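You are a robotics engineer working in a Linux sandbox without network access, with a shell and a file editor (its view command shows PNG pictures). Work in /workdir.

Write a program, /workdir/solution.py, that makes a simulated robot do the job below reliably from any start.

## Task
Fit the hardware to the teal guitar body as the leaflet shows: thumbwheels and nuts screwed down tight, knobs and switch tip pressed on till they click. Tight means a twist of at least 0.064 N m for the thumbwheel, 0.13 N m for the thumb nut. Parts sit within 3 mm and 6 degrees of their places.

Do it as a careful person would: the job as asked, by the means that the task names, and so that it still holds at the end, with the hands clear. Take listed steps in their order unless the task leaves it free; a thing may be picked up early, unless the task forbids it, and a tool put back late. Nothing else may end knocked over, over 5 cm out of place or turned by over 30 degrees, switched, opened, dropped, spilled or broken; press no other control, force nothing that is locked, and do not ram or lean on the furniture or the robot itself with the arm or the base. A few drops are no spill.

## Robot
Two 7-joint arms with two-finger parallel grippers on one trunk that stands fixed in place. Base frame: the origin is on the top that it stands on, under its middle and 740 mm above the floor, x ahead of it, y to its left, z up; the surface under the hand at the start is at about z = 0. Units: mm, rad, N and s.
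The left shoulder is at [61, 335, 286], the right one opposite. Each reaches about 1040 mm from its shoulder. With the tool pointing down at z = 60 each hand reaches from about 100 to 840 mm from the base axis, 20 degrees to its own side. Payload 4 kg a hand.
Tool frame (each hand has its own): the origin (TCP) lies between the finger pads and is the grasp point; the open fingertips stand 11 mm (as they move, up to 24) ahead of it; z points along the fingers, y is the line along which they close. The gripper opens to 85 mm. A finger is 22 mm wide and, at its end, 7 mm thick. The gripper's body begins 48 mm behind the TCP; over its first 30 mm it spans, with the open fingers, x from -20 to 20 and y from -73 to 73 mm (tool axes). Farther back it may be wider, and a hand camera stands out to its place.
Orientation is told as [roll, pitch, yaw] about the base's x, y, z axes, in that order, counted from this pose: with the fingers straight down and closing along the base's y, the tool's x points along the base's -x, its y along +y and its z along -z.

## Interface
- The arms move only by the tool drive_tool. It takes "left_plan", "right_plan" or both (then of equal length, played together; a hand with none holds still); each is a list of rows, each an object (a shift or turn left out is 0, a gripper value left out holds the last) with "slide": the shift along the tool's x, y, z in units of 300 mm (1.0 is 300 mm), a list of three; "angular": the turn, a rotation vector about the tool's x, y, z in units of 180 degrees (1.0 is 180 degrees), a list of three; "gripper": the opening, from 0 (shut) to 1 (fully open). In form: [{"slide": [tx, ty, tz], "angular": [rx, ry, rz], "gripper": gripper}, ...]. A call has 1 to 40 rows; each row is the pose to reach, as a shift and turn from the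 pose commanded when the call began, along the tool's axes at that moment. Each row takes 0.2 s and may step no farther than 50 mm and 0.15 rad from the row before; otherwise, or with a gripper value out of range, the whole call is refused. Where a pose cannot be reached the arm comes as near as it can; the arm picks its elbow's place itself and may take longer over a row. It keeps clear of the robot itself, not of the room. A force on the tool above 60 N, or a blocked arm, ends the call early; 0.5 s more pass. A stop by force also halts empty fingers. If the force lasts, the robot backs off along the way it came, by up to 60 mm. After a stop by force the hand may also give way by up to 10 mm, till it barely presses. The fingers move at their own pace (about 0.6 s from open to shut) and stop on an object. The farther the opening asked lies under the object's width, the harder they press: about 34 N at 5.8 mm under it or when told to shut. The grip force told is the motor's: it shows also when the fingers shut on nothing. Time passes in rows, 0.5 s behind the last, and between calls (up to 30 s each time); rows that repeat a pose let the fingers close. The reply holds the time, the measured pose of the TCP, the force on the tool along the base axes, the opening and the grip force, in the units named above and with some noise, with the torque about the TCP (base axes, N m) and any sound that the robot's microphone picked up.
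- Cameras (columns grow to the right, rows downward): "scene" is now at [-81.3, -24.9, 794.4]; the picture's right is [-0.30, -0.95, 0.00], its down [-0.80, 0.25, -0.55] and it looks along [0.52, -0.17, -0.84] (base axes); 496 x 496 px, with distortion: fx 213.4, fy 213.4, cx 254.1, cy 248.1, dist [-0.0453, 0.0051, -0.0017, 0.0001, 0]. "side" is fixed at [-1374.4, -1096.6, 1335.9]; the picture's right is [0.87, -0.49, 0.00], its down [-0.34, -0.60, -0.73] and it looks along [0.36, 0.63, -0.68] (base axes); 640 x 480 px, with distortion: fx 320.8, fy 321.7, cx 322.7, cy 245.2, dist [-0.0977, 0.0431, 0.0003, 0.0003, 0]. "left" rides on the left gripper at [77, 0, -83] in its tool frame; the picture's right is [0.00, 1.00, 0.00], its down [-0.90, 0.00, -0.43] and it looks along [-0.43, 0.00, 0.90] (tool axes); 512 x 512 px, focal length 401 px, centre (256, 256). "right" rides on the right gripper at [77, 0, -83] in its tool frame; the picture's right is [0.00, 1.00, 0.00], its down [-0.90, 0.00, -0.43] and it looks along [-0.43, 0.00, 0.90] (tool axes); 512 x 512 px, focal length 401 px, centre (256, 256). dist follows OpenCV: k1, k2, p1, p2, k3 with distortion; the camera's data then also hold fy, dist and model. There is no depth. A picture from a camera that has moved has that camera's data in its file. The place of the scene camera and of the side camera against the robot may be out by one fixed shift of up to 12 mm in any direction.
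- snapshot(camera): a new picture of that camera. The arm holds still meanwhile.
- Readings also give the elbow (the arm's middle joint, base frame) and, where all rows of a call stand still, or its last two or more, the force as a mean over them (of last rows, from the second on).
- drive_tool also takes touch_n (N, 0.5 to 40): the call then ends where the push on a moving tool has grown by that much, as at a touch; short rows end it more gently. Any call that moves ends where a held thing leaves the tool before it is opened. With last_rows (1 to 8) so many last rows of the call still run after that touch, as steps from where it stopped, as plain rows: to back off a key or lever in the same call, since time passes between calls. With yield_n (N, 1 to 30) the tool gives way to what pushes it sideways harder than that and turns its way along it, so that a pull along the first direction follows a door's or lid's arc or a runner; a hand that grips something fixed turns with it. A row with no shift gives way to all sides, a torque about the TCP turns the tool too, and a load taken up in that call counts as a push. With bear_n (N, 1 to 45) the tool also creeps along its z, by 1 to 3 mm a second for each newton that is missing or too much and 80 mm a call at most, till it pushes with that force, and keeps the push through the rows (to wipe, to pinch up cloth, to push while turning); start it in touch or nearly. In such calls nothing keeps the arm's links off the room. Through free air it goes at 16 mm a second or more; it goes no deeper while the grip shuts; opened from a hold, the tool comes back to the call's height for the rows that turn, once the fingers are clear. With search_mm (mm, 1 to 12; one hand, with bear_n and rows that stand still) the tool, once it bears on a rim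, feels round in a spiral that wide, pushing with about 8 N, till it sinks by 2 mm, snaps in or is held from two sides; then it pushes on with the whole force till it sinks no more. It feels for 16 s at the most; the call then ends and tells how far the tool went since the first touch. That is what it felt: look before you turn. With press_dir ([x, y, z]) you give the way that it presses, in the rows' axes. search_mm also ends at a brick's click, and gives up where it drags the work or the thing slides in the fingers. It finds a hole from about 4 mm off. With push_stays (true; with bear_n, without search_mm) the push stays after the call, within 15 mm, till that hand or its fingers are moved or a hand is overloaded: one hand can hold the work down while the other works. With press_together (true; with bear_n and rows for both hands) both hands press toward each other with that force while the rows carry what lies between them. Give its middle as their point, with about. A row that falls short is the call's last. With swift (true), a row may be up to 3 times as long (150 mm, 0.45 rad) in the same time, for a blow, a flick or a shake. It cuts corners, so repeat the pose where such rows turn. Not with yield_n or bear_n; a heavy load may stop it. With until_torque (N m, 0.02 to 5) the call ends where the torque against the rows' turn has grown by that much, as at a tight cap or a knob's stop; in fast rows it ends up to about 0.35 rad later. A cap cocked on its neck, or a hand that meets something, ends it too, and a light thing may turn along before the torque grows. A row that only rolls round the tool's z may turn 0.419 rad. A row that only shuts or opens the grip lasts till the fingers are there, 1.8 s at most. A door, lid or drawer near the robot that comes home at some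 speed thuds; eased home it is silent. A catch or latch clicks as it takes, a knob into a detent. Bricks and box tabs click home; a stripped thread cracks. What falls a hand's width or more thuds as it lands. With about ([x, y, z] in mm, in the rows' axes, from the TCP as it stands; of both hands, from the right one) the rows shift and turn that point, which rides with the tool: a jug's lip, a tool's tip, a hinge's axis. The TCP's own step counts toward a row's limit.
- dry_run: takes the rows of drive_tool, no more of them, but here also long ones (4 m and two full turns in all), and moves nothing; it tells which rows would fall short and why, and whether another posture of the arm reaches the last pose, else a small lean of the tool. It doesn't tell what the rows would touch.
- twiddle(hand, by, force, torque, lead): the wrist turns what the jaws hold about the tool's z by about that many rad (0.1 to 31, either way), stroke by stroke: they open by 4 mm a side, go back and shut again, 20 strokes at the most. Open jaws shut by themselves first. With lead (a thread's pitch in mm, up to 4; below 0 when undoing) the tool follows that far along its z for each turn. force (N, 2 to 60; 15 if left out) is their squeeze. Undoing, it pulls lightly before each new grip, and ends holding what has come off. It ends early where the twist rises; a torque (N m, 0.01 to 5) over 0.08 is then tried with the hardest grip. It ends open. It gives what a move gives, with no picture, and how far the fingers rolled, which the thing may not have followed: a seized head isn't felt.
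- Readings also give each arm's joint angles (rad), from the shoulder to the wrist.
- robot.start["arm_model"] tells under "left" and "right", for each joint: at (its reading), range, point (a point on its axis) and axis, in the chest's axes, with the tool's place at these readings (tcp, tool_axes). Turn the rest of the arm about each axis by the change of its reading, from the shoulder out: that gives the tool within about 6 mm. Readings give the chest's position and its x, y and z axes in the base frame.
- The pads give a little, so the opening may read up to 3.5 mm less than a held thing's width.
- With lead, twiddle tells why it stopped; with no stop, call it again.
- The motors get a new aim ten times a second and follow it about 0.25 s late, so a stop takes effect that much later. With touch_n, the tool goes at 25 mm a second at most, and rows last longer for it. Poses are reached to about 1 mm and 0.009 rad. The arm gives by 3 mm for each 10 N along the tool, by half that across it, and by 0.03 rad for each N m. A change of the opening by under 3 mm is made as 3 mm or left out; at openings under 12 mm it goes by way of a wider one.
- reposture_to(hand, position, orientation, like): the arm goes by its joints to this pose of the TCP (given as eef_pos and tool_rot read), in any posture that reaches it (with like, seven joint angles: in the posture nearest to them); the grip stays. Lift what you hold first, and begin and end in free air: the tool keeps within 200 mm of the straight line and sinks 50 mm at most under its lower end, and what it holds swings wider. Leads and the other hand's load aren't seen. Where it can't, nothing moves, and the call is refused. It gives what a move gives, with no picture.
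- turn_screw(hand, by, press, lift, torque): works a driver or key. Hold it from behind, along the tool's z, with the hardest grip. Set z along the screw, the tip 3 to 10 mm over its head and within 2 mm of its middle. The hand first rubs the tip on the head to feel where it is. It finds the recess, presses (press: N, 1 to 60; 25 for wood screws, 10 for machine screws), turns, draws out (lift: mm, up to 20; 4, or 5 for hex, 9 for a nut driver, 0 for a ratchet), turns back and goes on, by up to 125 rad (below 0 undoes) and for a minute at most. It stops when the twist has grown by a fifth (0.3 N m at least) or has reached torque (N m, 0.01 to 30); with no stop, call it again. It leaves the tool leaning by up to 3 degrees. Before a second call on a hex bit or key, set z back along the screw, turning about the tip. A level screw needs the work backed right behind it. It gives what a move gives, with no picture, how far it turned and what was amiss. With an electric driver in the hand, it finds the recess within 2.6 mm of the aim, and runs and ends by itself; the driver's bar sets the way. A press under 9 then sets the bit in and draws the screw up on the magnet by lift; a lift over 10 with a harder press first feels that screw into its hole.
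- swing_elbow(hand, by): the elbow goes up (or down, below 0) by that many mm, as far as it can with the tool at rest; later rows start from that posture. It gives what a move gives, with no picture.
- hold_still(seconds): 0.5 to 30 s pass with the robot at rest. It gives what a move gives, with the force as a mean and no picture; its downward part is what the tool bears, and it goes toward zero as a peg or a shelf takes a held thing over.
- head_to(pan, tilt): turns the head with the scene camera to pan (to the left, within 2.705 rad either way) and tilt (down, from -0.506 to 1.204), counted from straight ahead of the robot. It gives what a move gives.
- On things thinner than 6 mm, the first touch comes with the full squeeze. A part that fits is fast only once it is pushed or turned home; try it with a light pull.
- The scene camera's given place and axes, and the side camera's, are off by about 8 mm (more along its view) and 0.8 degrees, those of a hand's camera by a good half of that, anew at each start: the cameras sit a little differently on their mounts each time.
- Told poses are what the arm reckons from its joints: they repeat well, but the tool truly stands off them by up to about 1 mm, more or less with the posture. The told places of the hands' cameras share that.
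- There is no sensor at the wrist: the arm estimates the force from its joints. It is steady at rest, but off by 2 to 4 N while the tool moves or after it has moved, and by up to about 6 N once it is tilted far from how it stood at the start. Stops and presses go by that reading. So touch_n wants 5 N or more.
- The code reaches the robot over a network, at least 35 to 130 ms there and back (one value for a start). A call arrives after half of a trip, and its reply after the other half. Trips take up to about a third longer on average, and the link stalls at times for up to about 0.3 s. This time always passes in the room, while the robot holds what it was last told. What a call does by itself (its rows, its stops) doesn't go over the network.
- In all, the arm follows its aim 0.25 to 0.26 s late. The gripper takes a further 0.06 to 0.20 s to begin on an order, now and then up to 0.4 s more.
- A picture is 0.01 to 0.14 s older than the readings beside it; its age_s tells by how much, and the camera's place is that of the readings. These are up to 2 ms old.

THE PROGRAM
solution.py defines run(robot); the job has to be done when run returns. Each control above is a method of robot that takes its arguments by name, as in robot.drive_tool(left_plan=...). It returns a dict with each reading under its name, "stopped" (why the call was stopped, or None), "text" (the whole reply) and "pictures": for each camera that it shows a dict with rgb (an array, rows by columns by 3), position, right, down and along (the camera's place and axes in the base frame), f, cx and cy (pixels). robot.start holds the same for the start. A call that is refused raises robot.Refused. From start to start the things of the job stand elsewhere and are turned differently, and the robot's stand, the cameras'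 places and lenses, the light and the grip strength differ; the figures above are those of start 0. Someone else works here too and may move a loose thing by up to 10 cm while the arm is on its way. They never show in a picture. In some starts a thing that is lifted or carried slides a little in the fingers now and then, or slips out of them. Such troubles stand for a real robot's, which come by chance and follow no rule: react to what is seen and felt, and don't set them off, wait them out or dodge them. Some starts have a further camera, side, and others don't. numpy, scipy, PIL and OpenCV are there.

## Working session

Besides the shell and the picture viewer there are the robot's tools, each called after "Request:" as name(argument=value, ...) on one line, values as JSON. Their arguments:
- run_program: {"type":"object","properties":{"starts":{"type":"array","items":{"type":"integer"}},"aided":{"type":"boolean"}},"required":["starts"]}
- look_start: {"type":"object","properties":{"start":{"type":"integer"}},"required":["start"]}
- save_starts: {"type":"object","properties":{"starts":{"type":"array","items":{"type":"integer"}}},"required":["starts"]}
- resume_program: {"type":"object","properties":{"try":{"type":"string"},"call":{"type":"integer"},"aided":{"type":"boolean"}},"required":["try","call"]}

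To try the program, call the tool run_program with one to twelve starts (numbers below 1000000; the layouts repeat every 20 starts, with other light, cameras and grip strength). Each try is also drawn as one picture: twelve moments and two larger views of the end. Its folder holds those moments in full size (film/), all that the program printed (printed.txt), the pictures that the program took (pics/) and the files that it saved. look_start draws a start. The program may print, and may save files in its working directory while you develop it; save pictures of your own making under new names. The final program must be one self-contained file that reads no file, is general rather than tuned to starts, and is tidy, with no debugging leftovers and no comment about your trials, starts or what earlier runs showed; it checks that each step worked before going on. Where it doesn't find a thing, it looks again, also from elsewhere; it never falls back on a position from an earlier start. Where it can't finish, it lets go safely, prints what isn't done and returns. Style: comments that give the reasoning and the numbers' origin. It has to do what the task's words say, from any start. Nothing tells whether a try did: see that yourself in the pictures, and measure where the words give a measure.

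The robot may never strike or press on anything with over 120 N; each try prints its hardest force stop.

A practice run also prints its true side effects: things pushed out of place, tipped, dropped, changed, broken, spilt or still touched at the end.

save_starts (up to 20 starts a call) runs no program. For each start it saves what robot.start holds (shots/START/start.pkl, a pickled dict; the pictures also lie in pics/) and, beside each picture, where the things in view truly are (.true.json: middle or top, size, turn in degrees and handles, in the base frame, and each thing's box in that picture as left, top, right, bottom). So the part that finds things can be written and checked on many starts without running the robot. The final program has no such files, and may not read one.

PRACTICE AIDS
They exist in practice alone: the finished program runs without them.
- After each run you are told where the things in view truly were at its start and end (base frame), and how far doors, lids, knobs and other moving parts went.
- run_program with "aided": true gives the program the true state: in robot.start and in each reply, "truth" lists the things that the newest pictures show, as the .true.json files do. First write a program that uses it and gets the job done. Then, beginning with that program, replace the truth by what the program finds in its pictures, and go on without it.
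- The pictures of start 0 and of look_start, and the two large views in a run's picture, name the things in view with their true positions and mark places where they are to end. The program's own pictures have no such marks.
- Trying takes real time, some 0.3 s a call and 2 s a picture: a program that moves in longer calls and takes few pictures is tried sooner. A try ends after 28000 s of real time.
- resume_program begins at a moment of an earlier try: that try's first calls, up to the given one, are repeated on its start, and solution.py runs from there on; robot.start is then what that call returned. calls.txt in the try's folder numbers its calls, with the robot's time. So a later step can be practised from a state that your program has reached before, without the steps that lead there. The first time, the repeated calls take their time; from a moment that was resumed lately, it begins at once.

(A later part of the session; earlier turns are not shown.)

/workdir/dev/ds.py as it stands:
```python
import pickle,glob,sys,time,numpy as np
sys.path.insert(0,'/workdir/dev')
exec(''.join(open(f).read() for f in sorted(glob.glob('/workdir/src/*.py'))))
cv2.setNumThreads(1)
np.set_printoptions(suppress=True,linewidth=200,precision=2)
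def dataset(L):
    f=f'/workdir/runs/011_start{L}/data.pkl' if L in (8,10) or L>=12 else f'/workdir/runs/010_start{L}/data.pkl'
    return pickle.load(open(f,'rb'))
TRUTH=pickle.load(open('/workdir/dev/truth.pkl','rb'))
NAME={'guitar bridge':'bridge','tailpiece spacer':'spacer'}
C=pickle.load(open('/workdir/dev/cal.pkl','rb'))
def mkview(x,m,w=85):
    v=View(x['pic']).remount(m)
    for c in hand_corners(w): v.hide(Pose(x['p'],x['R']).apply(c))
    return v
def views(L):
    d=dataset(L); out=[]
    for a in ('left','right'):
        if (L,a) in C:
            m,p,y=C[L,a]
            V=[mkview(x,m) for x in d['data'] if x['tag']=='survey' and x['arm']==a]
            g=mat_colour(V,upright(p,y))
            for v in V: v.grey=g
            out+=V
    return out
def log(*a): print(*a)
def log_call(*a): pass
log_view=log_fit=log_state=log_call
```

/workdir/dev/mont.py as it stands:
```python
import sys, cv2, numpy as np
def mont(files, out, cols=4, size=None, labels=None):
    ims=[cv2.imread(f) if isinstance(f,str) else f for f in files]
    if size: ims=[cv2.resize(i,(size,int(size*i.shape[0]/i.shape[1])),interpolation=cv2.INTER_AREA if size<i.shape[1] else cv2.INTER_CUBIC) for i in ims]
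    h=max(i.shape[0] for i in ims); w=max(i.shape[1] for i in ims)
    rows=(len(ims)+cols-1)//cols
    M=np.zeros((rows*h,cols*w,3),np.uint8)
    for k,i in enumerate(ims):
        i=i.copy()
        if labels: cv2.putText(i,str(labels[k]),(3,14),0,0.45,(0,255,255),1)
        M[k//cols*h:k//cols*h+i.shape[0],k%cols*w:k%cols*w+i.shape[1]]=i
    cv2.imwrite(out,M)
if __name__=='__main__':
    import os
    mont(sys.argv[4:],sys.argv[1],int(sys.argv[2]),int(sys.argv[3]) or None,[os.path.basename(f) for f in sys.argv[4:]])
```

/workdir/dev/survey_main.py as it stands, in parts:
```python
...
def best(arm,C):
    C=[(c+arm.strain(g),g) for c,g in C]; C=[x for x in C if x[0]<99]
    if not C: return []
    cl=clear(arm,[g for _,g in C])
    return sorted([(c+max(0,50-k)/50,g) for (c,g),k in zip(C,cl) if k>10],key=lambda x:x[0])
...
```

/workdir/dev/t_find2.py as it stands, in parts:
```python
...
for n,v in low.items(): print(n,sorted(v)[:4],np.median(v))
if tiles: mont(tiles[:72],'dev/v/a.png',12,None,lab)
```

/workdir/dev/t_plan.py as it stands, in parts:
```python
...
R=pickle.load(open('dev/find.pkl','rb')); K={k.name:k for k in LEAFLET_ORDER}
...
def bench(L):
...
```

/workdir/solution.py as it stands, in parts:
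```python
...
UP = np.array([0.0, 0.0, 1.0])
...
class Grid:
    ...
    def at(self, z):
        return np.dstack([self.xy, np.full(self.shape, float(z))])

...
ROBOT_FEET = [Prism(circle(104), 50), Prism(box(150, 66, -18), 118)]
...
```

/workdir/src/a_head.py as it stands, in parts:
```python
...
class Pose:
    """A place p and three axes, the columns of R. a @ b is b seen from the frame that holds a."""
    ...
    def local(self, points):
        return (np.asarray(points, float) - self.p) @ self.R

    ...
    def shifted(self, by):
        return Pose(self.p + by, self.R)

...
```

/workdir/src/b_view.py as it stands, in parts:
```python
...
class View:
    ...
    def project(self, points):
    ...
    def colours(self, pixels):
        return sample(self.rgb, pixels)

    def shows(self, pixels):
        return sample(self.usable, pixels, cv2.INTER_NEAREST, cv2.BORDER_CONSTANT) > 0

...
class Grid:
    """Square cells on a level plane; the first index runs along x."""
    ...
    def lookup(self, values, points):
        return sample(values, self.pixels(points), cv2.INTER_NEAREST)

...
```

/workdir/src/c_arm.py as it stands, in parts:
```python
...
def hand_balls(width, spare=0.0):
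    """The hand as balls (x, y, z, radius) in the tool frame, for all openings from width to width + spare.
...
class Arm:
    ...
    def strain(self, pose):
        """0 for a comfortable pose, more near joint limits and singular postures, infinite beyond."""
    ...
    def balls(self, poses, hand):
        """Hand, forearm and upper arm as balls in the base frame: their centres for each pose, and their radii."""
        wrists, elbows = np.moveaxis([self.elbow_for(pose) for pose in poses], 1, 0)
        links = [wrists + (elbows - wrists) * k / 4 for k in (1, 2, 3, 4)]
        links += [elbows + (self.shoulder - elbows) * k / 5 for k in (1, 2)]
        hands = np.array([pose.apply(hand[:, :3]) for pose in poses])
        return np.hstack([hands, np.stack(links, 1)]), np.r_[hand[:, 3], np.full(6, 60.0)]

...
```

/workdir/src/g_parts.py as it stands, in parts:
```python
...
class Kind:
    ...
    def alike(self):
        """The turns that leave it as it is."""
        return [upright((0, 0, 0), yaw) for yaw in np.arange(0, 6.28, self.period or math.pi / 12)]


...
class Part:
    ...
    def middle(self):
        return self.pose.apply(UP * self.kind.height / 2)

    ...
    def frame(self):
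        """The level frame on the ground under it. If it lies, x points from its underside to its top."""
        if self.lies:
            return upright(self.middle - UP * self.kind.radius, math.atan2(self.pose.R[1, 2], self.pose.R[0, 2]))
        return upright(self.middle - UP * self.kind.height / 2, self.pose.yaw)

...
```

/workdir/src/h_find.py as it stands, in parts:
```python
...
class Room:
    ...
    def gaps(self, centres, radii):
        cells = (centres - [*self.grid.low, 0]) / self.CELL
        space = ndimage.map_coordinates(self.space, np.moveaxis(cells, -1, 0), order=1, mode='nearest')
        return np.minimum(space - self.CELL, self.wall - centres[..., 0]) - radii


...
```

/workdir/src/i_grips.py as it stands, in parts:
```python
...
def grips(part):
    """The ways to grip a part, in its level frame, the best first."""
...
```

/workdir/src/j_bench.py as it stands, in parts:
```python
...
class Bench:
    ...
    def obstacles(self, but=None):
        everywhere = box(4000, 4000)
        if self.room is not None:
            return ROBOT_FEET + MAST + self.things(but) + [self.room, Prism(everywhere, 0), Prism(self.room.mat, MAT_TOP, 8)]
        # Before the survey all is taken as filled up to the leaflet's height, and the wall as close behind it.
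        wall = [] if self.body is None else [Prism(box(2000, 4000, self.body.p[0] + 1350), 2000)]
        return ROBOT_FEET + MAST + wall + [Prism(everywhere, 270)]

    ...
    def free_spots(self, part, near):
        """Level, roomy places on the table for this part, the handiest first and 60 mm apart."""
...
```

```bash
        kind = arm.load.kind
        for _ in range(4):
            _, pose = self.placing(arm, kind, arm.held, arm.holding + 1.5, self.body @ seat, self.obstacles())
            if pose is None:
                raise Trouble(f'the {kind.name} cannot be brought to its seat in this grip')
            release = self.body.inverse() @ pose @ arm.held
            views = self.look_twice(arm, pose.shifted(UP * (max(kind.entry, 8) + HOVER - release.p[2])))
            self.check_hold(arm)
            self.refit_held(arm, views)
            if not self.refit_body(views, seat, (kind, [view.tool @ arm.held for view in views])):
                self.regain_body(arm)
                continue
            if kind is RING:
                # A ring goes round its pickup, which has a little play in the cavity.
                pickup = min((part for part in self.parts if part.seat is not None),
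                             key=lambda part: np.linalg.norm((part.seat.p - seat.p)[:2]))
                release = Pose(pickup.seat.p * [1, 1, 0] + UP * release.p[2],
                               turn_z(wrap(pickup.seat.yaw, math.pi)) @ release.R)
            goal = self.body @ release @ arm.held.inverse()
            distance, angle = goal.gap(pose)
            if distance < 5 and angle < 0.08:
                return goal
        raise Trouble(f'the {kind.name} and its seat are not seen clearly enough')

    def insert(self, arm, seat):
        """Lower the held part onto its seat, press it on if it is of that kind, and let go."""
        part, kind = arm.load, arm.load.kind
        goal = self.line_up(arm, seat)

        def depth(pose):
            return kind.entry - self.body.local((pose @ arm.held).p)[2]

        for gap in (6, 2.5, 2):
            arm.slide(goal.shifted(UP * (depth(goal) + gap)))
            arm.settle()
        unloaded, arm.heard_click = arm.lift, False
        log('above', arm.pose.p - goal.p, np.degrees(arm.pose.gap(goal)[1]), 'depth wanted', depth(goal))  # DEV
        if depth(goal) > kind.entry - seat.p[2] - 1:
            goal = goal.shifted(-UP * 1.2)
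        arm.feel(goal)
        log('lowered', arm.pose.p - goal.p, 'depth', depth(arm.pose), 'force', arm.read('contact_force'), 'lift', arm.lift - unloaded)  # DEV
        if depth(arm.pose) < min(2, depth(goal) - 1.5):
            arm.push(10, search_mm=4)
            log('searched', arm.pose.p - goal.p, 'depth', depth(arm.pose), 'force', arm.read('contact_force'))  # DEV
            if depth(arm.pose) < 2:
                arm.ease(unloaded)
                self.failures.append(goal)
                arm.slide(arm.aim.shifted(UP * HOVER))
                raise Trouble(f'the {kind.name} does not go onto its seat')
        if kind in PRESSED_ON:
            # The pads hold about 27 N along the fingers.
            for force in (20, 27):
                if not arm.heard_click:
                    arm.push(force)
                    log('pressed', force, 'depth', depth(arm.pose), arm.heard_click)  # DEV
            part.fast = arm.heard_click
        arm.ease(unloaded)
        log('eased', 'depth', depth(arm.pose), 'lift', arm.lift - unloaded)  # DEV
        self.let_go(arm)
        self.examine(arm, arm.aim, part, seat)

    def examine(self, arm, hover, part, seat):
        """Measure where a part is on its seat, and count it as fitted if all is right."""
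        kind = part.kind
        views = self.look_twice(arm, hover, part)
        if not self.refit_body(views, seat, (kind, [part.pose] * 2)):
            self.regain_body(arm)
            raise Trouble('the body has moved')
        home = min((self.body @ seat @ alike for alike in kind.alike()), key=lambda pose: pose.gap(part.pose)[1])
        edges = kind.edges[kind.edges.points[:, 2] + seat.p[2] > -0.1]
        guesses = nudges(home, x=(-1, 0, 1), y=(-1, 0, 1), z=np.arange(-2, kind.entry - seat.p[2] + 2))
        found, match = locate(views, edges, guesses, [1, 1, 1, 0.02, 0.02, 0.03 * bool(kind.period)])
        off, tilt = home.local(found.p), math.acos(min(1.0, found.R[2, 2]))
        log('seat', kind.name, 'off', off, 'tilt', round(np.degrees(tilt), 1), 'yaw', round(np.degrees(wrap(found.yaw - home.yaw)), 1), 'match', match)  # DEV
        log_fit(views, edges, found)  # DEV
        part.pose = found
        if match.max() < 0.25:
            return self.missing(part)
        needs_force = kind in TORQUES or kind in PRESSED_ON
        # Two thirds of the 3 mm and 6 degrees allowed leave room for the measurement's own error.
        if np.linalg.norm(off) < 2 and tilt < 0.07 and (part.fast or not needs_force):
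            part.seat = self.body.inverse() @ found
            part.home = seat

    def come_over(self, part, seat, hold):
        """Bring a hand upright over a part that is on its post or shaft. Returns the arm and the pose for this hold."""
        obstacles, tool = self.obstacles(part), tool_for(hold, 0, -PAD_HALF)
        poses = [part.frame @ alike @ tool for alike in part.kind.alike()]
        choices = {arm: self.easiest(arm, poses, hand_balls(hold.width, SPARE), obstacles) for arm in self.arms}
        arm = min(choices, key=lambda arm: choices[arm].cost + 0.3 * arm.parked)
        pose = choices[arm].pose
        if pose is None:
            raise Trouble(f'no hand gets upright over the {part.kind.name}')
        self.open_for(arm, 2 * part.kind.radius)
        self.examine(arm, self.hover_over(part, pose), part, seat)
        axis = self.body.apply(seat.p)
        return arm, Pose([axis[0], axis[1], part.pose.p[2] + tool.p[2]], pose.R)

    def tighten(self, part, seat):
        kind = part.kind
        arm, pose = self.come_over(part, seat, holds(kind)[0])
        if self.started(kind, seat) is not part:
            return
        lowest = pose.p[2] - (part.pose.p[2] - self.body.apply(seat.p)[2])
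        arm.slide(self.hover_over(part, pose).shifted(UP * (6 - HOVER)))
        if arm.creep(pose) > 2:
            raise Trouble(f'the fingers do not get round the {kind.name}')
        stops = 0
        for _ in range(20):
            # One turn a call on a thread of 1 mm pitch; in between, the drift off the axis is taken out.
            stopped = arm.call('twiddle', hand=arm.name, by=2 * math.pi, lead=1, force=25, torque=TORQUES[kind])
            rolled = float(re.search(r'fingers rolled: *(-?[\d.]+)', arm.reply['text']).group(1))
            arm.settle()
            log('twiddled', rolled, stopped, 'off', arm.pose.p - pose.p, 'over lowest', round(arm.pose.p[2] - lowest, 2), 'width', arm.width, 'roll', round(wrap(arm.pose.yaw - pose.yaw), 2), 'F', arm.read('contact_force'), 'J', arm.read('joint angles'))  # DEV
            # A single stop may be a mere snag; tight is what stops again without turning on.
            stops = stops + 1 if stopped and 'torque' in stopped and (rolled < 0.3 or not stops) else int(bool(stopped))
            if stops > 1:
                part.fast = True
                break
            arm.slide(Pose([pose.p[0], pose.p[1], max(arm.pose.p[2], lowest)], Pose(R=turn_z(wrap(arm.pose.yaw - pose.yaw)) @ pose.R).R))
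        arm.slide(self.hover_over(part, arm.aim))
        self.examine(arm, self.hover_over(part, pose), part, seat)

    def press_home(self, part, seat):
        """Press with the shut fingertips on a part that has not clicked in the grip."""
        arm, pose = self.come_over(part, seat, Hold(0, 0, 0, 0, 0, part.kind.height + 3))
        if self.started(part.kind, seat) is not part:
            return
        arm.grip(0)
        arm.slide(pose)
        arm.settle()
        unloaded, arm.heard_click = arm.lift, False
        arm.feel(pose.shifted(-UP * 8))
        arm.push(36)
        log('pressed home', arm.pose.p - pose.p, arm.heard_click)  # DEV
        arm.ease(unloaded)
        arm.slide(self.hover_over(part, arm.aim))
        # Having borne more than any of these fits needs, it is judged by its height alone.
        part.fast = True
        self.open_for(arm, 2 * part.kind.radius)
        self.examine(arm, arm.aim, part, seat)

    def started(self, kind, seat):
        """The part that is on this seat's post or shaft and only needs screwing or pressing home, if any."""
        for part in self.parts:
            if part.kind is kind and part.seat is None and (kind in TORQUES or kind in PRESSED_ON):
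                x, y, z = self.body.local(part.pose.p) - seat.p
                if math.hypot(x, y) < 2.5 and -3 < z < kind.entry - seat.p[2] + 1 and part.pose.R[2, 2] > 0.98:
                    return part
        return None

    def step_towards(self, kind, seat):
        """Do the next thing that brings a part of this kind nearer to being fitted."""
        for arm in self.arms:
            if arm.load is not None:
                return self.insert(arm, seat)
        part = self.started(kind, seat)
        if part is not None:
            return (self.tighten if kind in TORQUES else self.press_home)(part, seat)
        loose = [part for part in self.parts if part.kind is kind and part.seat is None]
        if not loose:
            return self.seek(kind)
        for part in loose:
            if part.lies and kind in PRESSED_ON and not part.ends_known:
                return self.tell_ends(part)
        moves = [move for move in (self.next_move(part, seat) for part in loose) if move]
        if not moves:
            raise Trouble(f'no hand has room to take a {kind.name}')
        target = self.body @ seat
        move = min(moves, key=lambda move: move.cost + 3 * (move.target.gap(target)[0] > 1))
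        log('move', kind.name, move.arm.name, 'cost', round(move.cost, 2), 'w', move.width, 'lean', round(math.asin(move.pick.R[2, 0]), 2), 'from', move.part.middle, 'to', move.target.p)  # DEV
        if self.take(move):
            if move.target.gap(target)[0] > 1:
                self.put_down(move.arm, move.target)
            else:
                self.insert(move.arm, seat)

    def recover(self, arm):
        """After trouble: note what has fallen, and get an empty hand up out of whatever it is in."""
        arm.settle()
        part = arm.load
        if part is not None and arm.width < arm.holding - 3:
            arm.load = None
            part.pose = arm.pose @ arm.held
            self.parts.remove(part)
            arm.slide(arm.aim.shifted(UP * 30))
            self.seek(part.kind, part.middle)
        elif part is None and not arm.parked and arm.aim.p[2] < 130:
            arm.grip(arm.width + SPARE)
            arm.slide(arm.aim.shifted(UP * 40))

    def fit(self, kind, seat):
        troubles = 0
        for _ in range(16):
            if any(part.home is seat for part in self.parts):
                return
            log('---', kind.name, seat.p)  # DEV
            try:
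                self.step_towards(kind, seat)
            except Trouble as trouble:
                print(f'Trying again: {trouble}.')
                log('TROUBLE', trouble)  # DEV
                troubles += 1
                if troubles > 5:
                    raise
                for arm in self.arms:
                    self.recover(arm)
        raise Trouble(f'the {kind.name} does not end up fitted')

    def finish(self):
        """Put down whatever is still held, take the hands away and tell what is not done."""
        for arm in self.arms:
            with contextlib.suppress(Trouble, self.robot.Refused):
                if arm.load is not None:
                    for spot in self.free_spots(arm.load, arm.pose.p)[:8]:
                        with contextlib.suppress(Trouble):
                            if arm.load is not None:
                                self.put_down(arm, upright(spot, (arm.pose @ arm.held).yaw))
                if not arm.parked:
                    self.park(arm)
        undone = [kind.name for kind in LEAFLET_ORDER for seat in kind.seats
                  if not any(part.home is seat for part in self.parts)]
        print('Not done: ' + ', '.join(undone) + '.' if undone else 'All parts are fitted.')


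def run(robot):
    fitter = Fitter(robot)
    try:
        fitter.survey()
        for kind in LEAFLET_ORDER:
            for seat in kind.seats:
                fitter.fit(kind, seat)
    except (Trouble, robot.Refused) as trouble:
        print(f'Stopped: {trouble}.')
    fitter.finish()
E
python - <<'E'
import re
s=open('/workdir/src/a_head.py').read().replace('import functools','import copy\nimport functools')
open('/workdir/src/a_head.py','w').write(s)
s=open('/workdir/src/c_arm.py').read()
s=s.replace('''        self.held = None            # its pose in the tool's frame
''','''        self.held = None            # its pose in the tool's frame
        self.holding = 0.0          # the opening read when it was gripped
''')
open('/workdir/src/c_arm.py','w').write(s)
s=open('/workdir/src/g_parts.py').read()
s=s.replace('''        self.seat = None        # set once it is fitted
        self.ends_known = False     # of a lying part: whether it has been seen which end has the hole
''','''        self.ends_known = False     # of a lying part: whether it has been seen which end has the hole
        self.fast = False           # whether it has been screwed tight or has clicked
        self.home = None            # once it is fitted: which of its kind's seats it has taken,
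        self.seat = None            # and its measured pose in the body's frame
''')
s=s.replace('''        self.edges = join([solid(outline, 0, height)''','''        self.blocks = [self.corners]    # its convex pieces
        self.edges = join([solid(outline, 0, height)''')
s=s.replace('''GUARD = Kind(''','''RING.blocks = [np.vstack([lifted(wall, 0), lifted(wall, 8)]) for side in (-1, 1)
               for wall in (box(4.3, 92, 21.9 * side), box(48, 10.2, 0, 40.9 * side))]
GUARD = Kind(''')
open('/workdir/src/g_parts.py','w').write(s)
E
cat > dev/tail.py <<'E'


import pickle, time, traceback
np.set_printoptions(suppress=True, linewidth=220, precision=2)
cv2.setNumThreads(1)
_LOG = []; _T = [0.0]; _N = [0]; _VIEWS = []; _FITS = []
def log(*a):
    if not _LOG: _LOG.append(open('log.txt', 'w'))
    print(f'{_T[0]:6.0f} #{_N[0]}', *[round(float(x), 2) if isinstance(x, (float, np.floating)) else x for x in a], file=_LOG[0], flush=True)
def log_call(arm, control, args):
    r = arm.reply; _T[0] = r['time']
    extra = [l for l in r['text'].split('\n') if l and not re.match(r'(time|left_|right_|chest|head pan)', l)]
    if r['stopped'] or extra: log('      ', control, {k: v for k, v in args.items() if not k.endswith('plan')}, '->', r['stopped'], '|', ' / '.join(extra)[:260])
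def log_view(arm, view):
    _N[0] += 1
    _VIEWS.append(dict(n=_N[0], arm=arm.name, jpg=cv2.imencode('.png', view.rgb.astype(np.uint8))[1] if False else None, told=(view.told.p, view.told.R), focal=view.focal, centre=view.centre, mount=arm.mount, grey=arm.grey, tool=(view.tool.p, view.tool.R), w=arm.width, t=_T[0],
        load=arm.load and arm.load.kind.name, held=arm.load and (arm.held.p, arm.held.R)))
    view.n = _N[0]
    with open('views.pkl', 'ab') as f: pickle.dump(_VIEWS[-1], f)
def log_fit(views, edges, pose):
    with open('fits.pkl', 'ab') as f: pickle.dump(([v.n for v in views], pose.p, pose.R), f)
def log_state(b):
    pickle.dump(dict(body=(b.body.p, b.body.R), parts=[(p.kind.name, p.pose.p, p.pose.R) for p in b.parts], heights=b.room.heights, mat=b.room.mat, mounts=[a.mount for a in b.arms], greys=[a.grey for a in b.arms]), open('state.pkl', 'wb'))
_run = run
def run(robot):
    try:
        ONLY = globals().get('only')
        if ONLY is None: return _run(robot)
        fitter = Fitter(robot)
        try:
            fitter.survey()
            for kind in ONLY(fitter):
                for seat in kind.seats:
                    try: fitter.fit(kind, seat)
                    except Trouble as trouble:
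                        print('gave up', trouble); log('GAVE UP', trouble); fitter.finish()
        except (Trouble, robot.Refused) as trouble: print('Stopped', trouble); log('STOP', traceback.format_exc())
        fitter.finish()
    except Exception:
        log(traceback.format_exc()); print(traceback.format_exc()[-400:])
E
cat > dev/build.sh <<'E'
#!/bin/bash
# usage: build.sh final | build.sh dev [extra python]
cd /workdir
if [ "$1" = final ]; then cat src/*.py | grep -v '# DEV$' > solution.py
else cat src/*.py dev/tail.py > solution.py; echo "$2" >> solution.py; fi
python -c "import ast;ast.parse(open('solution.py').read())" && wc -l solution.py
E
chmod +x dev/build.sh
cat >> dev/ds.py <<'E'
def log(*a): print(*a)
def log_call(*a): pass
log_view=log_fit=log_state=log_call
E
cat > dev/t_plan.py <<'E'
from ds import *
R=pickle.load(open('dev/find.pkl','rb')); K={k.name:k for k in LEAFLET_ORDER}
class Rb: start={f'{n}_{k}':v for n in('left','right') for k,v in (('eef_pos',[0,0,0]),('tool_rot',[0,0,0]))}
def bench(L):
    b=Fitter(Rb); m,p,y=C[L,'left']; b.body=upright(p,y)
    P=select([(s,Part(K[n],Pose(p,Rm))) for s,n,p,Rm in R[L] if s>.5 or True],[])
    P=[p for p in P if b.body.local(p.middle)[0]>-480]
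    b.parts=P; b.room=Room(views(L),b.body,[q.prism() for q in P])
    for p in P: b.ground(p)
    kept=[part.pose.apply(lifted(box(100, 24) if part.kind is GUARD else circle(24), 0)) for part in P if part.kind.rest]
    if kept: b.plank=[Prism(hull(np.vstack(kept)), b.room.floor(kept[0].mean(0)) + GUARD.rest, 0.5)]
    return b
def one(L):
    b=bench(L); out=[]; t0=time.time()
    for kind in LEAFLET_ORDER:
        for seat in kind.seats:
            loose=[p for p in b.parts if p.kind is kind and p.seat is None]
            if not loose: b.parts.append(Part(kind,b.body@seat)); b.parts[-1].seat=seat; out.append(kind.name[:5]+':-'); continue
            o=''
            for it in range(4):
                ms=[m for m in (b.next_move(p,seat) for p in loose) if m]
                if not ms: o+='NONE'; part=loose[0]; break
                t=b.body@seat; m=min(ms,key=lambda m:m.cost+3*(m.target.gap(t)[0]>1)); part=m.part
                for a in b.arms: a.parked=a is not m.arm
                held=m.pick.inverse()@part.pose; pl=b.placing(m.arm,kind,held,m.width,m.target,b.obstacles(part)).pose
                drop=(pl@held).p[2]-m.target.p[2]; lean=math.asin(m.pick.R[2,0])
                o+=f'{m.arm.name[0]}{m.cost:.1f}'+(f'/l{lean:.2f}' if abs(lean)>.01 else '')+(f'/d{drop:.0f}' if drop>.1 else '')+(f'/w{m.width:.0f}' if kind.period else '')
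                part.pose=m.target
                if m.target.gap(t)[0]<1: break
                o+='>'
            if kind in TORQUES:
                tool=tool_for(holds(kind)[0],0,-11); fr=b.body@seat
                o+='T'+'%.1f'%min(b.easiest(a,[fr@x@tool for x in kind.alike()],hand_balls(19,10),b.obstacles(part)).cost for a in b.arms)
            part.seat=seat; part.pose=b.body@seat; out.append(kind.name.replace(' ','')[:3]+kind.name[-2:]+':'+o)
    return f'L{L} {time.time()-t0:.0f}s '+' '.join(out)
if __name__=='__main__':
    from multiprocessing import Pool
    for r in Pool(2).imap(one,[int(a) for a in sys.argv[1:]] or range(20)): print(r,flush=True)
E
timeout 570 python dev/t_plan.py
```

```text
L0 10s thuel:r0.6T0.6 thuel:r0.8T0.6 brige:r0.1/w14 spaer:r1.0 spaer:l1.3 taice:r0.9/w18 thuut:r0.7T0.7 thuut:r0.7T0.7 briup:r0.8/w70 neck :- picku:- picku:- pickg:- switc:- swiip:r0.2>r1.9/l0.96/d2>r1.2 tonob:r0.2 tonob:r1.0/l0.15 volob:r0.2 volob:l0.5
L1 12s thuel:r0.6T0.6 thuel:l1.4/l-0.15T0.6 brige:l0.1/w14 spaer:r1.3 spaer:r1.0 taice:r0.1/w18 thuut:l1.1T0.7 thuut:l1.2T0.7 bridg:- neck :- picng:r2.7/d6/w10 picku:- pickg:- switc:- swiip:l0.4>r1.8/l0.84/d2>r1.6/l0.15 tonob:r0.2 tonob:r0.4 volob:r0.2 volob:r0.5
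L2 10s thuel:l0.6T0.6 thuel:l1.9/l-0.45T0.6 brige:NONE spaer:r1.3 spaer:r1.0 taice:l0.7/w18 thuut:r1.0T0.7 thuut:l1.5/l-0.15T0.7 briup:r0.9/w70 necup:r1.3/l-0.30/w70 picng:r2.4/d6/w10 picng:l1.6/w48 picrd:r1.7/d4/w45 swing:r1.7/d2 swiip:l0.5>r2.3/l0.84/d2>l1.5 tonob:r0.5 tonob:l1.2/l-0.15 volob:r0.5 volob:r0.7
L3 4s thuel:l0.6T0.6 thuel:l1.1T0.6 brige:r0.5/w14 spaer:l1.3 spaer:r2.2/l0.30 taice:r0.1/w18 thuut:l1.0T0.7 thuut:r1.5/l0.15T0.7 briup:l2.5/l-0.15/w70 necup:r0.5/w38 picng:l1.8/d6/w10 picng:l1.7/d6/w10 picrd:r1.7/d4/w45 swing:r1.9/d2 swiip:NONE tonob:r0.8 tonob:r0.8 volob:r0.2 volob:l1.1
L4 2s thuel:l1.0T0.6 thuel:r1.4T0.6 brige:r0.2/w14 spaer:r1.0 spaer:r1.5 taice:r0.3/w18 thuut:r0.7T0.7 thuut:l1.1T0.7 bridg:- neck :- picku:- picku:- pickg:- switc:- swiip:NONE tonob:r0.5 tonob:r0.9/l-0.15 volob:l0.5 volob:l0.7
L5 7s thuel:l0.7T0.6 thuel:l1.1T0.6 brige:r0.6/w14 spaer:r1.0 spaer:l1.6 taice:l0.8/w18 thuut:l0.8T0.7 thuut:l1.6/l-0.30T0.7 briup:l1.0/w70 necup:l0.1/w38 picng:l1.5/d6/w10 picng:r2.0/d6/w10 picrd:r1.4/d4/w45 swing:r1.9/d2 swiip:r2.1>r1.0/l1.08>r1.2 tonob:l0.7 tonob:l0.8/l-0.15 volob:l0.2 volob:r1.3/l-0.15
L6 4s thuel:l0.6T0.6 thuel:l2.8T0.6 brige:r0.7/w14 spaer:r1.0 spaer:l1.3 taice:l0.3/w18 thuut:l0.7T0.7 thuut:r1.5T0.7 briup:r1.1/w70 necup:l1.4/l0.15/w38 picng:r1.9/d6/w10 picng:r1.4/w48 picrd:r2.2/d4/w45 swing:r2.2/d2 swiip:NONE tonob:r0.2 tonob:r0.2 volob:r0.2 volob:r0.2
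L7 16s thuel:r1.1/l-0.15T1.3 thuel:r0.6T0.6 brige:r0.7/w14 spaer:r1.4/l-0.15 spaer:r1.0 taice:l2.2/l-0.45/w18 thuut:l0.9T0.9 thuut:l1.8/l-0.30T0.7 briup:r1.0/w70 necup:r0.5/w38 picng:r1.7/d6/w10 picng:r1.2/w48 picrd:r2.0/d4/w45 swing:r1.7/d2 swiip:l0.6>l1.5/l1.08/d2>r1.5 tonob:l0.5 tonob:l0.2 volob:l1.1/l0.15 volob:l0.4
L8 11s thuel:r0.6T0.6 thuel:r0.6T0.6 brige:r0.8/w14 spaer:NONE spaer:NONE taice:r0.6/w18 thuut:r0.9T0.7 thuut:l1.0T0.7 briup:r2.0/l-0.45/w70 necup:l1.4/l0.15/w70 picng:r2.3/d6/w10 picng:NONE picrd:r2.1/d4/w45 swing:r1.8/d2 swiip:r0.3>r1.7/l1.08>r1.2 tonob:r0.2 tonob:r0.6 volob:r0.5 volob:r0.8/l-0.15
L9 5s thuel:r0.6T0.6 thuel:r2.1/l0.45T0.6 brige:r3.0/w14 spaer:r1.1 spaer:r1.4/l0.15 taice:l0.4/w18 thuut:r1.5/l0.15T0.7 thuut:l1.9/l-0.30T0.7 briup:l2.2/l0.30/w70 necup:l0.3/w70 picng:r2.2/d6/w10 picng:NONE picrd:r2.7/d4/w45 swing:r0.5/d2 swiip:NONE tonob:r0.3 tonob:l0.8 volob:l0.2 volob:l0.2
L10 13s thuel:r0.7T0.6 thuel:r0.6T0.6 brige:r0.3/w14 spaer:r1.0 spaer:r1.1 taice:l1.0/w18 thuut:r1.1T0.7 thuut:r3.2/l-0.45T0.7 bridg:- necup:NONE picng:NONE picku:- pickg:- switc:- swiip:r0.5>r1.5/l1.08>r1.2 tonob:r0.2 tonob:r1.4/l-0.30 volob:l1.1 volob:l1.9/l-0.45
L11 5s thuel:r1.3/l0.15T0.6 thuel:r2.4/l-0.45T0.6 brige:l2.0/l-0.15/w14 spaer:r1.3 spaer:r1.0 taice:r0.2/w18 thuut:r0.8T0.7 thuut:l1.0T0.7 briup:l1.5/l-0.30/w70 necup:r1.1/l-0.15/w38 picng:r1.6/d6/w10 picng:r1.5/w48 picrd:r2.2/d4/w45 swing:r1.9/d2 swiip:r3.6/l0.84/d2>r1.2 tonob:l0.5 tonob:l0.9/l-0.15 volob:l0.6 volob:l0.8
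L12 9s thuel:l0.7T0.6 thuel:l1.6/l-0.30T0.6 brige:l0.5/w14 spaer:l1.0 spaer:l2.3/l-0.45 taice:r0.5/w18 thuut:r0.9T0.7 thuut:r0.7T0.7 bridg:- neck :- picku:- picku:- pickg:- switc:- swiip:r1.8>r1.5/l1.08>r1.2 tonob:r0.9/l-0.15 tonob:r0.9 volob:l0.5 volob:l0.3
L13 26s thuel:r0.8T0.6 thuel:r1.2T0.6 brige:r0.1/w14 spaer:r1.0 spaer:l1.3 taice:l0.2/w18 thuut:l0.8T0.7 thuut:l2.8/l-0.30T0.7 briup:r2.5/l-0.45/w70 necup:r0.2/w38 picng:r2.6/d6/w10 picng:r3.1/d6/w10 picrd:r2.9/l-0.30/w43 swing:r1.7/d2 swiip:l0.5>r1.7/l1.08>r1.2 tonob:r0.2 tonob:r0.3 volob:r0.8/l-0.15 volob:r1.5/l-0.15
L14 4s thuel:l0.6T0.6 thuel:l3.4/l-0.30T0.6 brige:r1.1/l-0.15/w14 spaer:l1.3 spaer:r1.4 taice:r0.2/w18 thuut:r1.0T0.7 thuut:r1.1T0.7 bridg:- neck :- picng:NONE picku:- picrd:NONE switc:- swiip:NONE tonob:l0.5 tonob:l0.3 volob:l0.2 volob:l0.8/l-0.15
L15 4s thuel:r0.6T0.6 thuel:l0.9T0.6 brige:r0.5/w14 spaer:l1.5 spaer:l1.8/l-0.30 taice:r1.5/w18 thuut:r1.1/l0.15T0.7 thuut:l1.7T0.7 briup:r1.7/l-0.30/w70 necup:r0.7/w38 picng:l2.0/d6/w10 picng:r2.3/d6/w10 picrd:r1.4/d4/w45 swing:r1.9/d2 swiip:NONE tonob:r0.2 tonob:r0.8/l0.15 volob:l0.5 volob:l1.3/l-0.30
L16 4s thuel:r1.6/l-0.30T0.6 thuel:r2.3/l-0.30T0.6 brige:r0.8/w14 spaer:r1.4/l0.15 space:- taice:r0.4/w18 thuut:l1.5/l-0.15T0.7 thuut:l1.2T0.7 briup:l0.5/w70 necup:l0.4/w38 picng:r2.8/d6/w10 picng:r1.5/w48 picrd:r1.4/d4/w45 swing:r1.8/d2 swiip:NONE tonob:r0.2 tonob:r0.2 volob:r0.2 volob:l1.0
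L17 12s thuel:l1.1T0.6 thuel:r2.4/l-0.45T0.6 brige:r2.6/l0.30/w14 spaer:r1.4/l0.15 spaer:l1.8/l-0.15 taice:l3.3/l-0.45/w18 thuut:l0.9T0.7 thuut:r1.5/l0.15T0.7 briup:NONE necup:r1.9/l0.15/w38 picng:l1.9/d6/w10 picng:r1.6/w48 picrd:r1.4/d4/w45 swing:r2.0/d2 swiip:l0.6>r2.6/l0.84/d2>l1.5 tonob:l1.1/l-0.15 tonob:l1.9/l-0.30 volob:l0.4 volob:l0.8/l-0.15
L18 14s thuel:r0.7T0.6 thuel:l1.4T0.6 brige:r0.4/w14 spaer:r1.0 spaer:r1.5/l-0.15 taice:r0.2/w18 thuut:r0.7T0.7 thuut:l1.2T0.7 briup:r1.4/l-0.15/w70 necup:r0.2/w38 picng:r1.7/d6/w10 picng:l2.1/w48 picrd:r2.0/d4/w45 swing:r2.0/d2 swiip:l1.1>r2.0/l0.84/d2>l1.8 tonob:l0.2 tonob:r1.4/l-0.15 volob:r0.2 volob:NONE
L19 5s thuel:l0.9T0.6 thuel:l1.1T0.6 brige:r4.3/l0.60/w14 spaer:r1.0 spaer:l1.8/l-0.15 taice:r1.1/l0.15/w18 thuut:r1.2/l0.15T0.7 thuut:l1.1T0.7 briup:l1.0/w70 necup:l0.3/w38 picng:r1.9/d6/w10 picng:r2.0/w48 picrd:r1.4/d4/w45 swing:r2.2/d2 swiip:NONE tonob:r1.3/l0.30 tonob:l1.5/l-0.30 volob:r0.5 volob:r0.7
```

```bash
cd /workdir; cat > dev/t_why.py <<'E'
from t_plan import *
from mont import mont
T=[];lab=[]
def why(L,kind):
    b=bench(L)
    for k in LEAFLET_ORDER[:LEAFLET_ORDER.index(kind)]:
        for p,s in zip([p for p in b.parts if p.kind is k],k.seats): p.seat=s; p.pose=b.body@s
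    for part in [p for p in b.parts if p.kind is kind]:
        obs=b.obstacles(part); best=[]
        names=['feet']*len(ROBOT_FEET)+['mast']*2+['body']+['fit']*len(FITTINGS)+['plank']*len(b.plank)+[p.kind.name for p in b.parts if p is not part]+['room','table','mat']
        for g in grips(part):
            for a in b.arms:
                for al in ([Pose()] if part.lies else kind.alike()):
                    pose=part.frame@al@g.tool; st=max(a.strain(pose),a.strain(pose.shifted(50*UP)))
                    if st<99:
                        c,r=a.balls([pose.shifted(x*UP) for x in (0,15,40,75)],hand_balls(g.width,SPARE))
                        G=np.array([o.gaps(c,r).min(0) for o in obs]); i,j=np.unravel_index(G.argmin(),G.shape)
                        best.append((round(G.min(),1),a.name,round(g.cost,2),round(math.asin(pose.R[2,0]),2),names[i],hand_balls(g.width,SPARE)[min(j,38)].round().tolist()))
        best.sort(key=lambda x:-x[0]); print(L,kind.name,part.middle,b.body.local(part.middle),len(best),best[:2], 'spots',len(b.free_spots(part,part.middle)))
        if not best or best[0][0]<0:
            V=[v for v in views(L) if v.shows(v.project(part.middle[None]))[0]]; V.sort(key=lambda v:np.linalg.norm((v.camera.p-part.middle)[:2]))
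            G=Grid(part.middle[:2]-150,part.middle[:2]+150,1.2); im=np.clip(V[0].colours(V[0].project(G.at(5))),0,255).astype(np.uint8)[...,::-1].copy()
            h=b.room.grid.lookup(b.room.heights.astype(np.float32),G.at(0)); im[h>0]=im[h>0]*.6+.4*cv2.applyColorMap(np.clip(h*.9,0,255).astype(np.uint8),cv2.COLORMAP_JET)[h>0]
            T.append(im[::-1,::-1].copy()); lab.append(f'{L} {kind.name}')
for L,k in ((2,BRIDGE),(3,TIP),(6,TIP),(9,TIP),(15,TIP),(16,TIP),(19,TIP),(8,SPACER),(8,RING),(9,RING),(17,BLACK_PICKUP),(18,VOLUME_KNOB)): why(L,k)
mont(T,'dev/v/a.png',6,None,lab)
E
python dev/t_why.py
```

```text
2 bridge [380.31 437.99   6.5 ] [-425.83   34.12  -39.26] 36 [(np.float64(-3.6), 'left', 0.68, 0.15, 'room', [0.0, -42.0, -52.0, 23.0]), (np.float64(-3.6), 'left', 0.68, -0.15, 'room', [0.0, 42.0, -52.0, 23.0])] spots 11
3 switch tip [575.44 254.92   6.05] [-242.03  226.68  -39.48] 4 [(np.float64(-15.4), 'left', 0.0, 0.0, 'room', [-34.0, 0.0, -103.0, 30.0]), (np.float64(-15.4), 'left', 0.55, 0.0, 'room', [-34.0, 0.0, -103.0, 30.0])] spots 30
6 switch tip [398.68 334.87   8.05] [-422.39   50.74  -37.76] 4 [(np.float64(-9.7), 'left', 0.0, 0.0, 'room', [-34.0, 0.0, -103.0, 30.0]), (np.float64(-9.7), 'left', 0.55, 0.0, 'room', [-34.0, 0.0, -103.0, 30.0])] spots 30
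9 switch tip [347.83 429.05   8.05] [-418.67    4.17  -38.01] 4 [(np.float64(-6.7), 'left', 0.55, 0.0, 'room', [0.0, 42.0, -52.0, 23.0]), (np.float64(-6.7), 'left', 0.55, 0.0, 'room', [0.0, -42.0, -52.0, 23.0])] spots 30
15 switch tip [574.86 244.69   6.05] [-233.19  225.35  -39.73] 6 [(np.float64(-19.3), 'left', 0.0, 0.0, 'room', [0.0, 42.0, -52.0, 23.0]), (np.float64(-19.3), 'left', 0.0, 0.0, 'room', [0.0, -42.0, -52.0, 23.0])] spots 30
16 switch tip [260.87 370.75   8.05] [-359.9   -86.16  -37.89] 0 [] spots 30
19 switch tip [417.62 516.55   6.05] [-454.88  111.81  -39.84] 4 [(np.float64(-18.5), 'left', 0.0, 0.0, 'room', [0.0, -42.0, -52.0, 23.0]), (np.float64(-18.5), 'left', 0.0, 0.0, 'room', [0.0, 42.0, -52.0, 23.0])] spots 30
8 spacer [561.49 145.06   4.  ] [-232.67  211.35  -41.6 ] 355 [(np.float64(-1.8), 'left', 1.43, 0.45, 'room', [11.0, 8.0, 24.0, 1.0]), (np.float64(-1.8), 'left', 1.43, -0.45, 'room', [-11.0, -8.0, 24.0, 1.0])] spots 30
8 spacer [353.69 342.14   6.  ] [-430.09    3.87  -39.6 ] 216 [(np.float64(-2.9), 'left', 1.43, -0.45, 'room', [-11.0, 21.0, 24.0, 1.0]), (np.float64(-2.9), 'right', 1.43, -0.45, 'room', [-11.0, 21.0, 24.0, 1.0])] spots 30
8 pickup ring [ 504.57 -576.14    4.  ] [488.43 153.25 -41.6 ] 52 [(np.float64(-17.1), 'right', 0.6, 0.0, 'room', [0.0, 0.0, -112.0, 47.0]), (np.float64(-20.5), 'right', 0.6, 0.0, 'room', [-34.0, 0.0, -103.0, 30.0])] spots 11
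8 pickup ring [ 329.01 -470.71    6.  ] [382.72 -22.14 -39.6 ] 42 [(np.float64(12.0), 'right', 0.0, 0.0, 'table', [-11.0, -24.0, 21.0, 1.0]), (np.float64(12.0), 'right', 0.0, 0.0, 'table', [-11.0, -24.0, 21.0, 1.0])] spots 15
9 pickup ring [ 518.72 -474.55    4.  ] [486.67 165.59 -42.06] 34 [(np.float64(-4.7), 'right', 0.6, 0.0, 'room', [60.0, 0.0, -105.0, 26.0]), (np.float64(-8.8), 'right', 0.6, 0.0, 'room', [-34.0, 0.0, -103.0, 30.0])] spots 11
9 pickup ring [ 379.15 -344.83    6.  ] [355.49  27.38 -40.06] 64 [(np.float64(12.0), 'right', 0.0, 0.0, 'table', [-11.0, -24.0, 21.0, 1.0]), (np.float64(12.0), 'right', 0.0, 0.0, 'table', [-11.0, -24.0, 21.0, 1.0])] spots 17
17 bridge pickup [ 295.13 -367.     11.  ] [479.68 -49.16 -34.64] 27 [(np.float64(-7.0), 'left', 1.62, 0.45, 'room', [0.0, 35.0, 16.0, 1.0]), (np.float64(-7.0), 'left', 1.62, -0.45, 'room', [-11.0, -35.0, 16.0, 1.0])] spots 15
18 volume knob [243.   166.65  10.  ] [-255.35 -102.75  -35.6 ] 595 [(np.float64(12.0), 'right', 0.0, 0.0, 'table', [-11.0, -13.0, 24.0, 1.0]), (np.float64(12.0), 'right', 0.0, 0.0, 'table', [-11.0, -13.0, 24.0, 1.0])] spots 30
18 volume knob [336.33 327.49  10.  ] [-415.49   -8.21  -35.6 ] 528 [(np.float64(-7.0), 'right', 1.43, 0.45, 'room', [0.0, -13.0, 24.0, 1.0]), (np.float64(-7.0), 'right', 1.43, 0.45, 'room', [0.0, -26.0, 24.0, 1.0])] spots 30
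```

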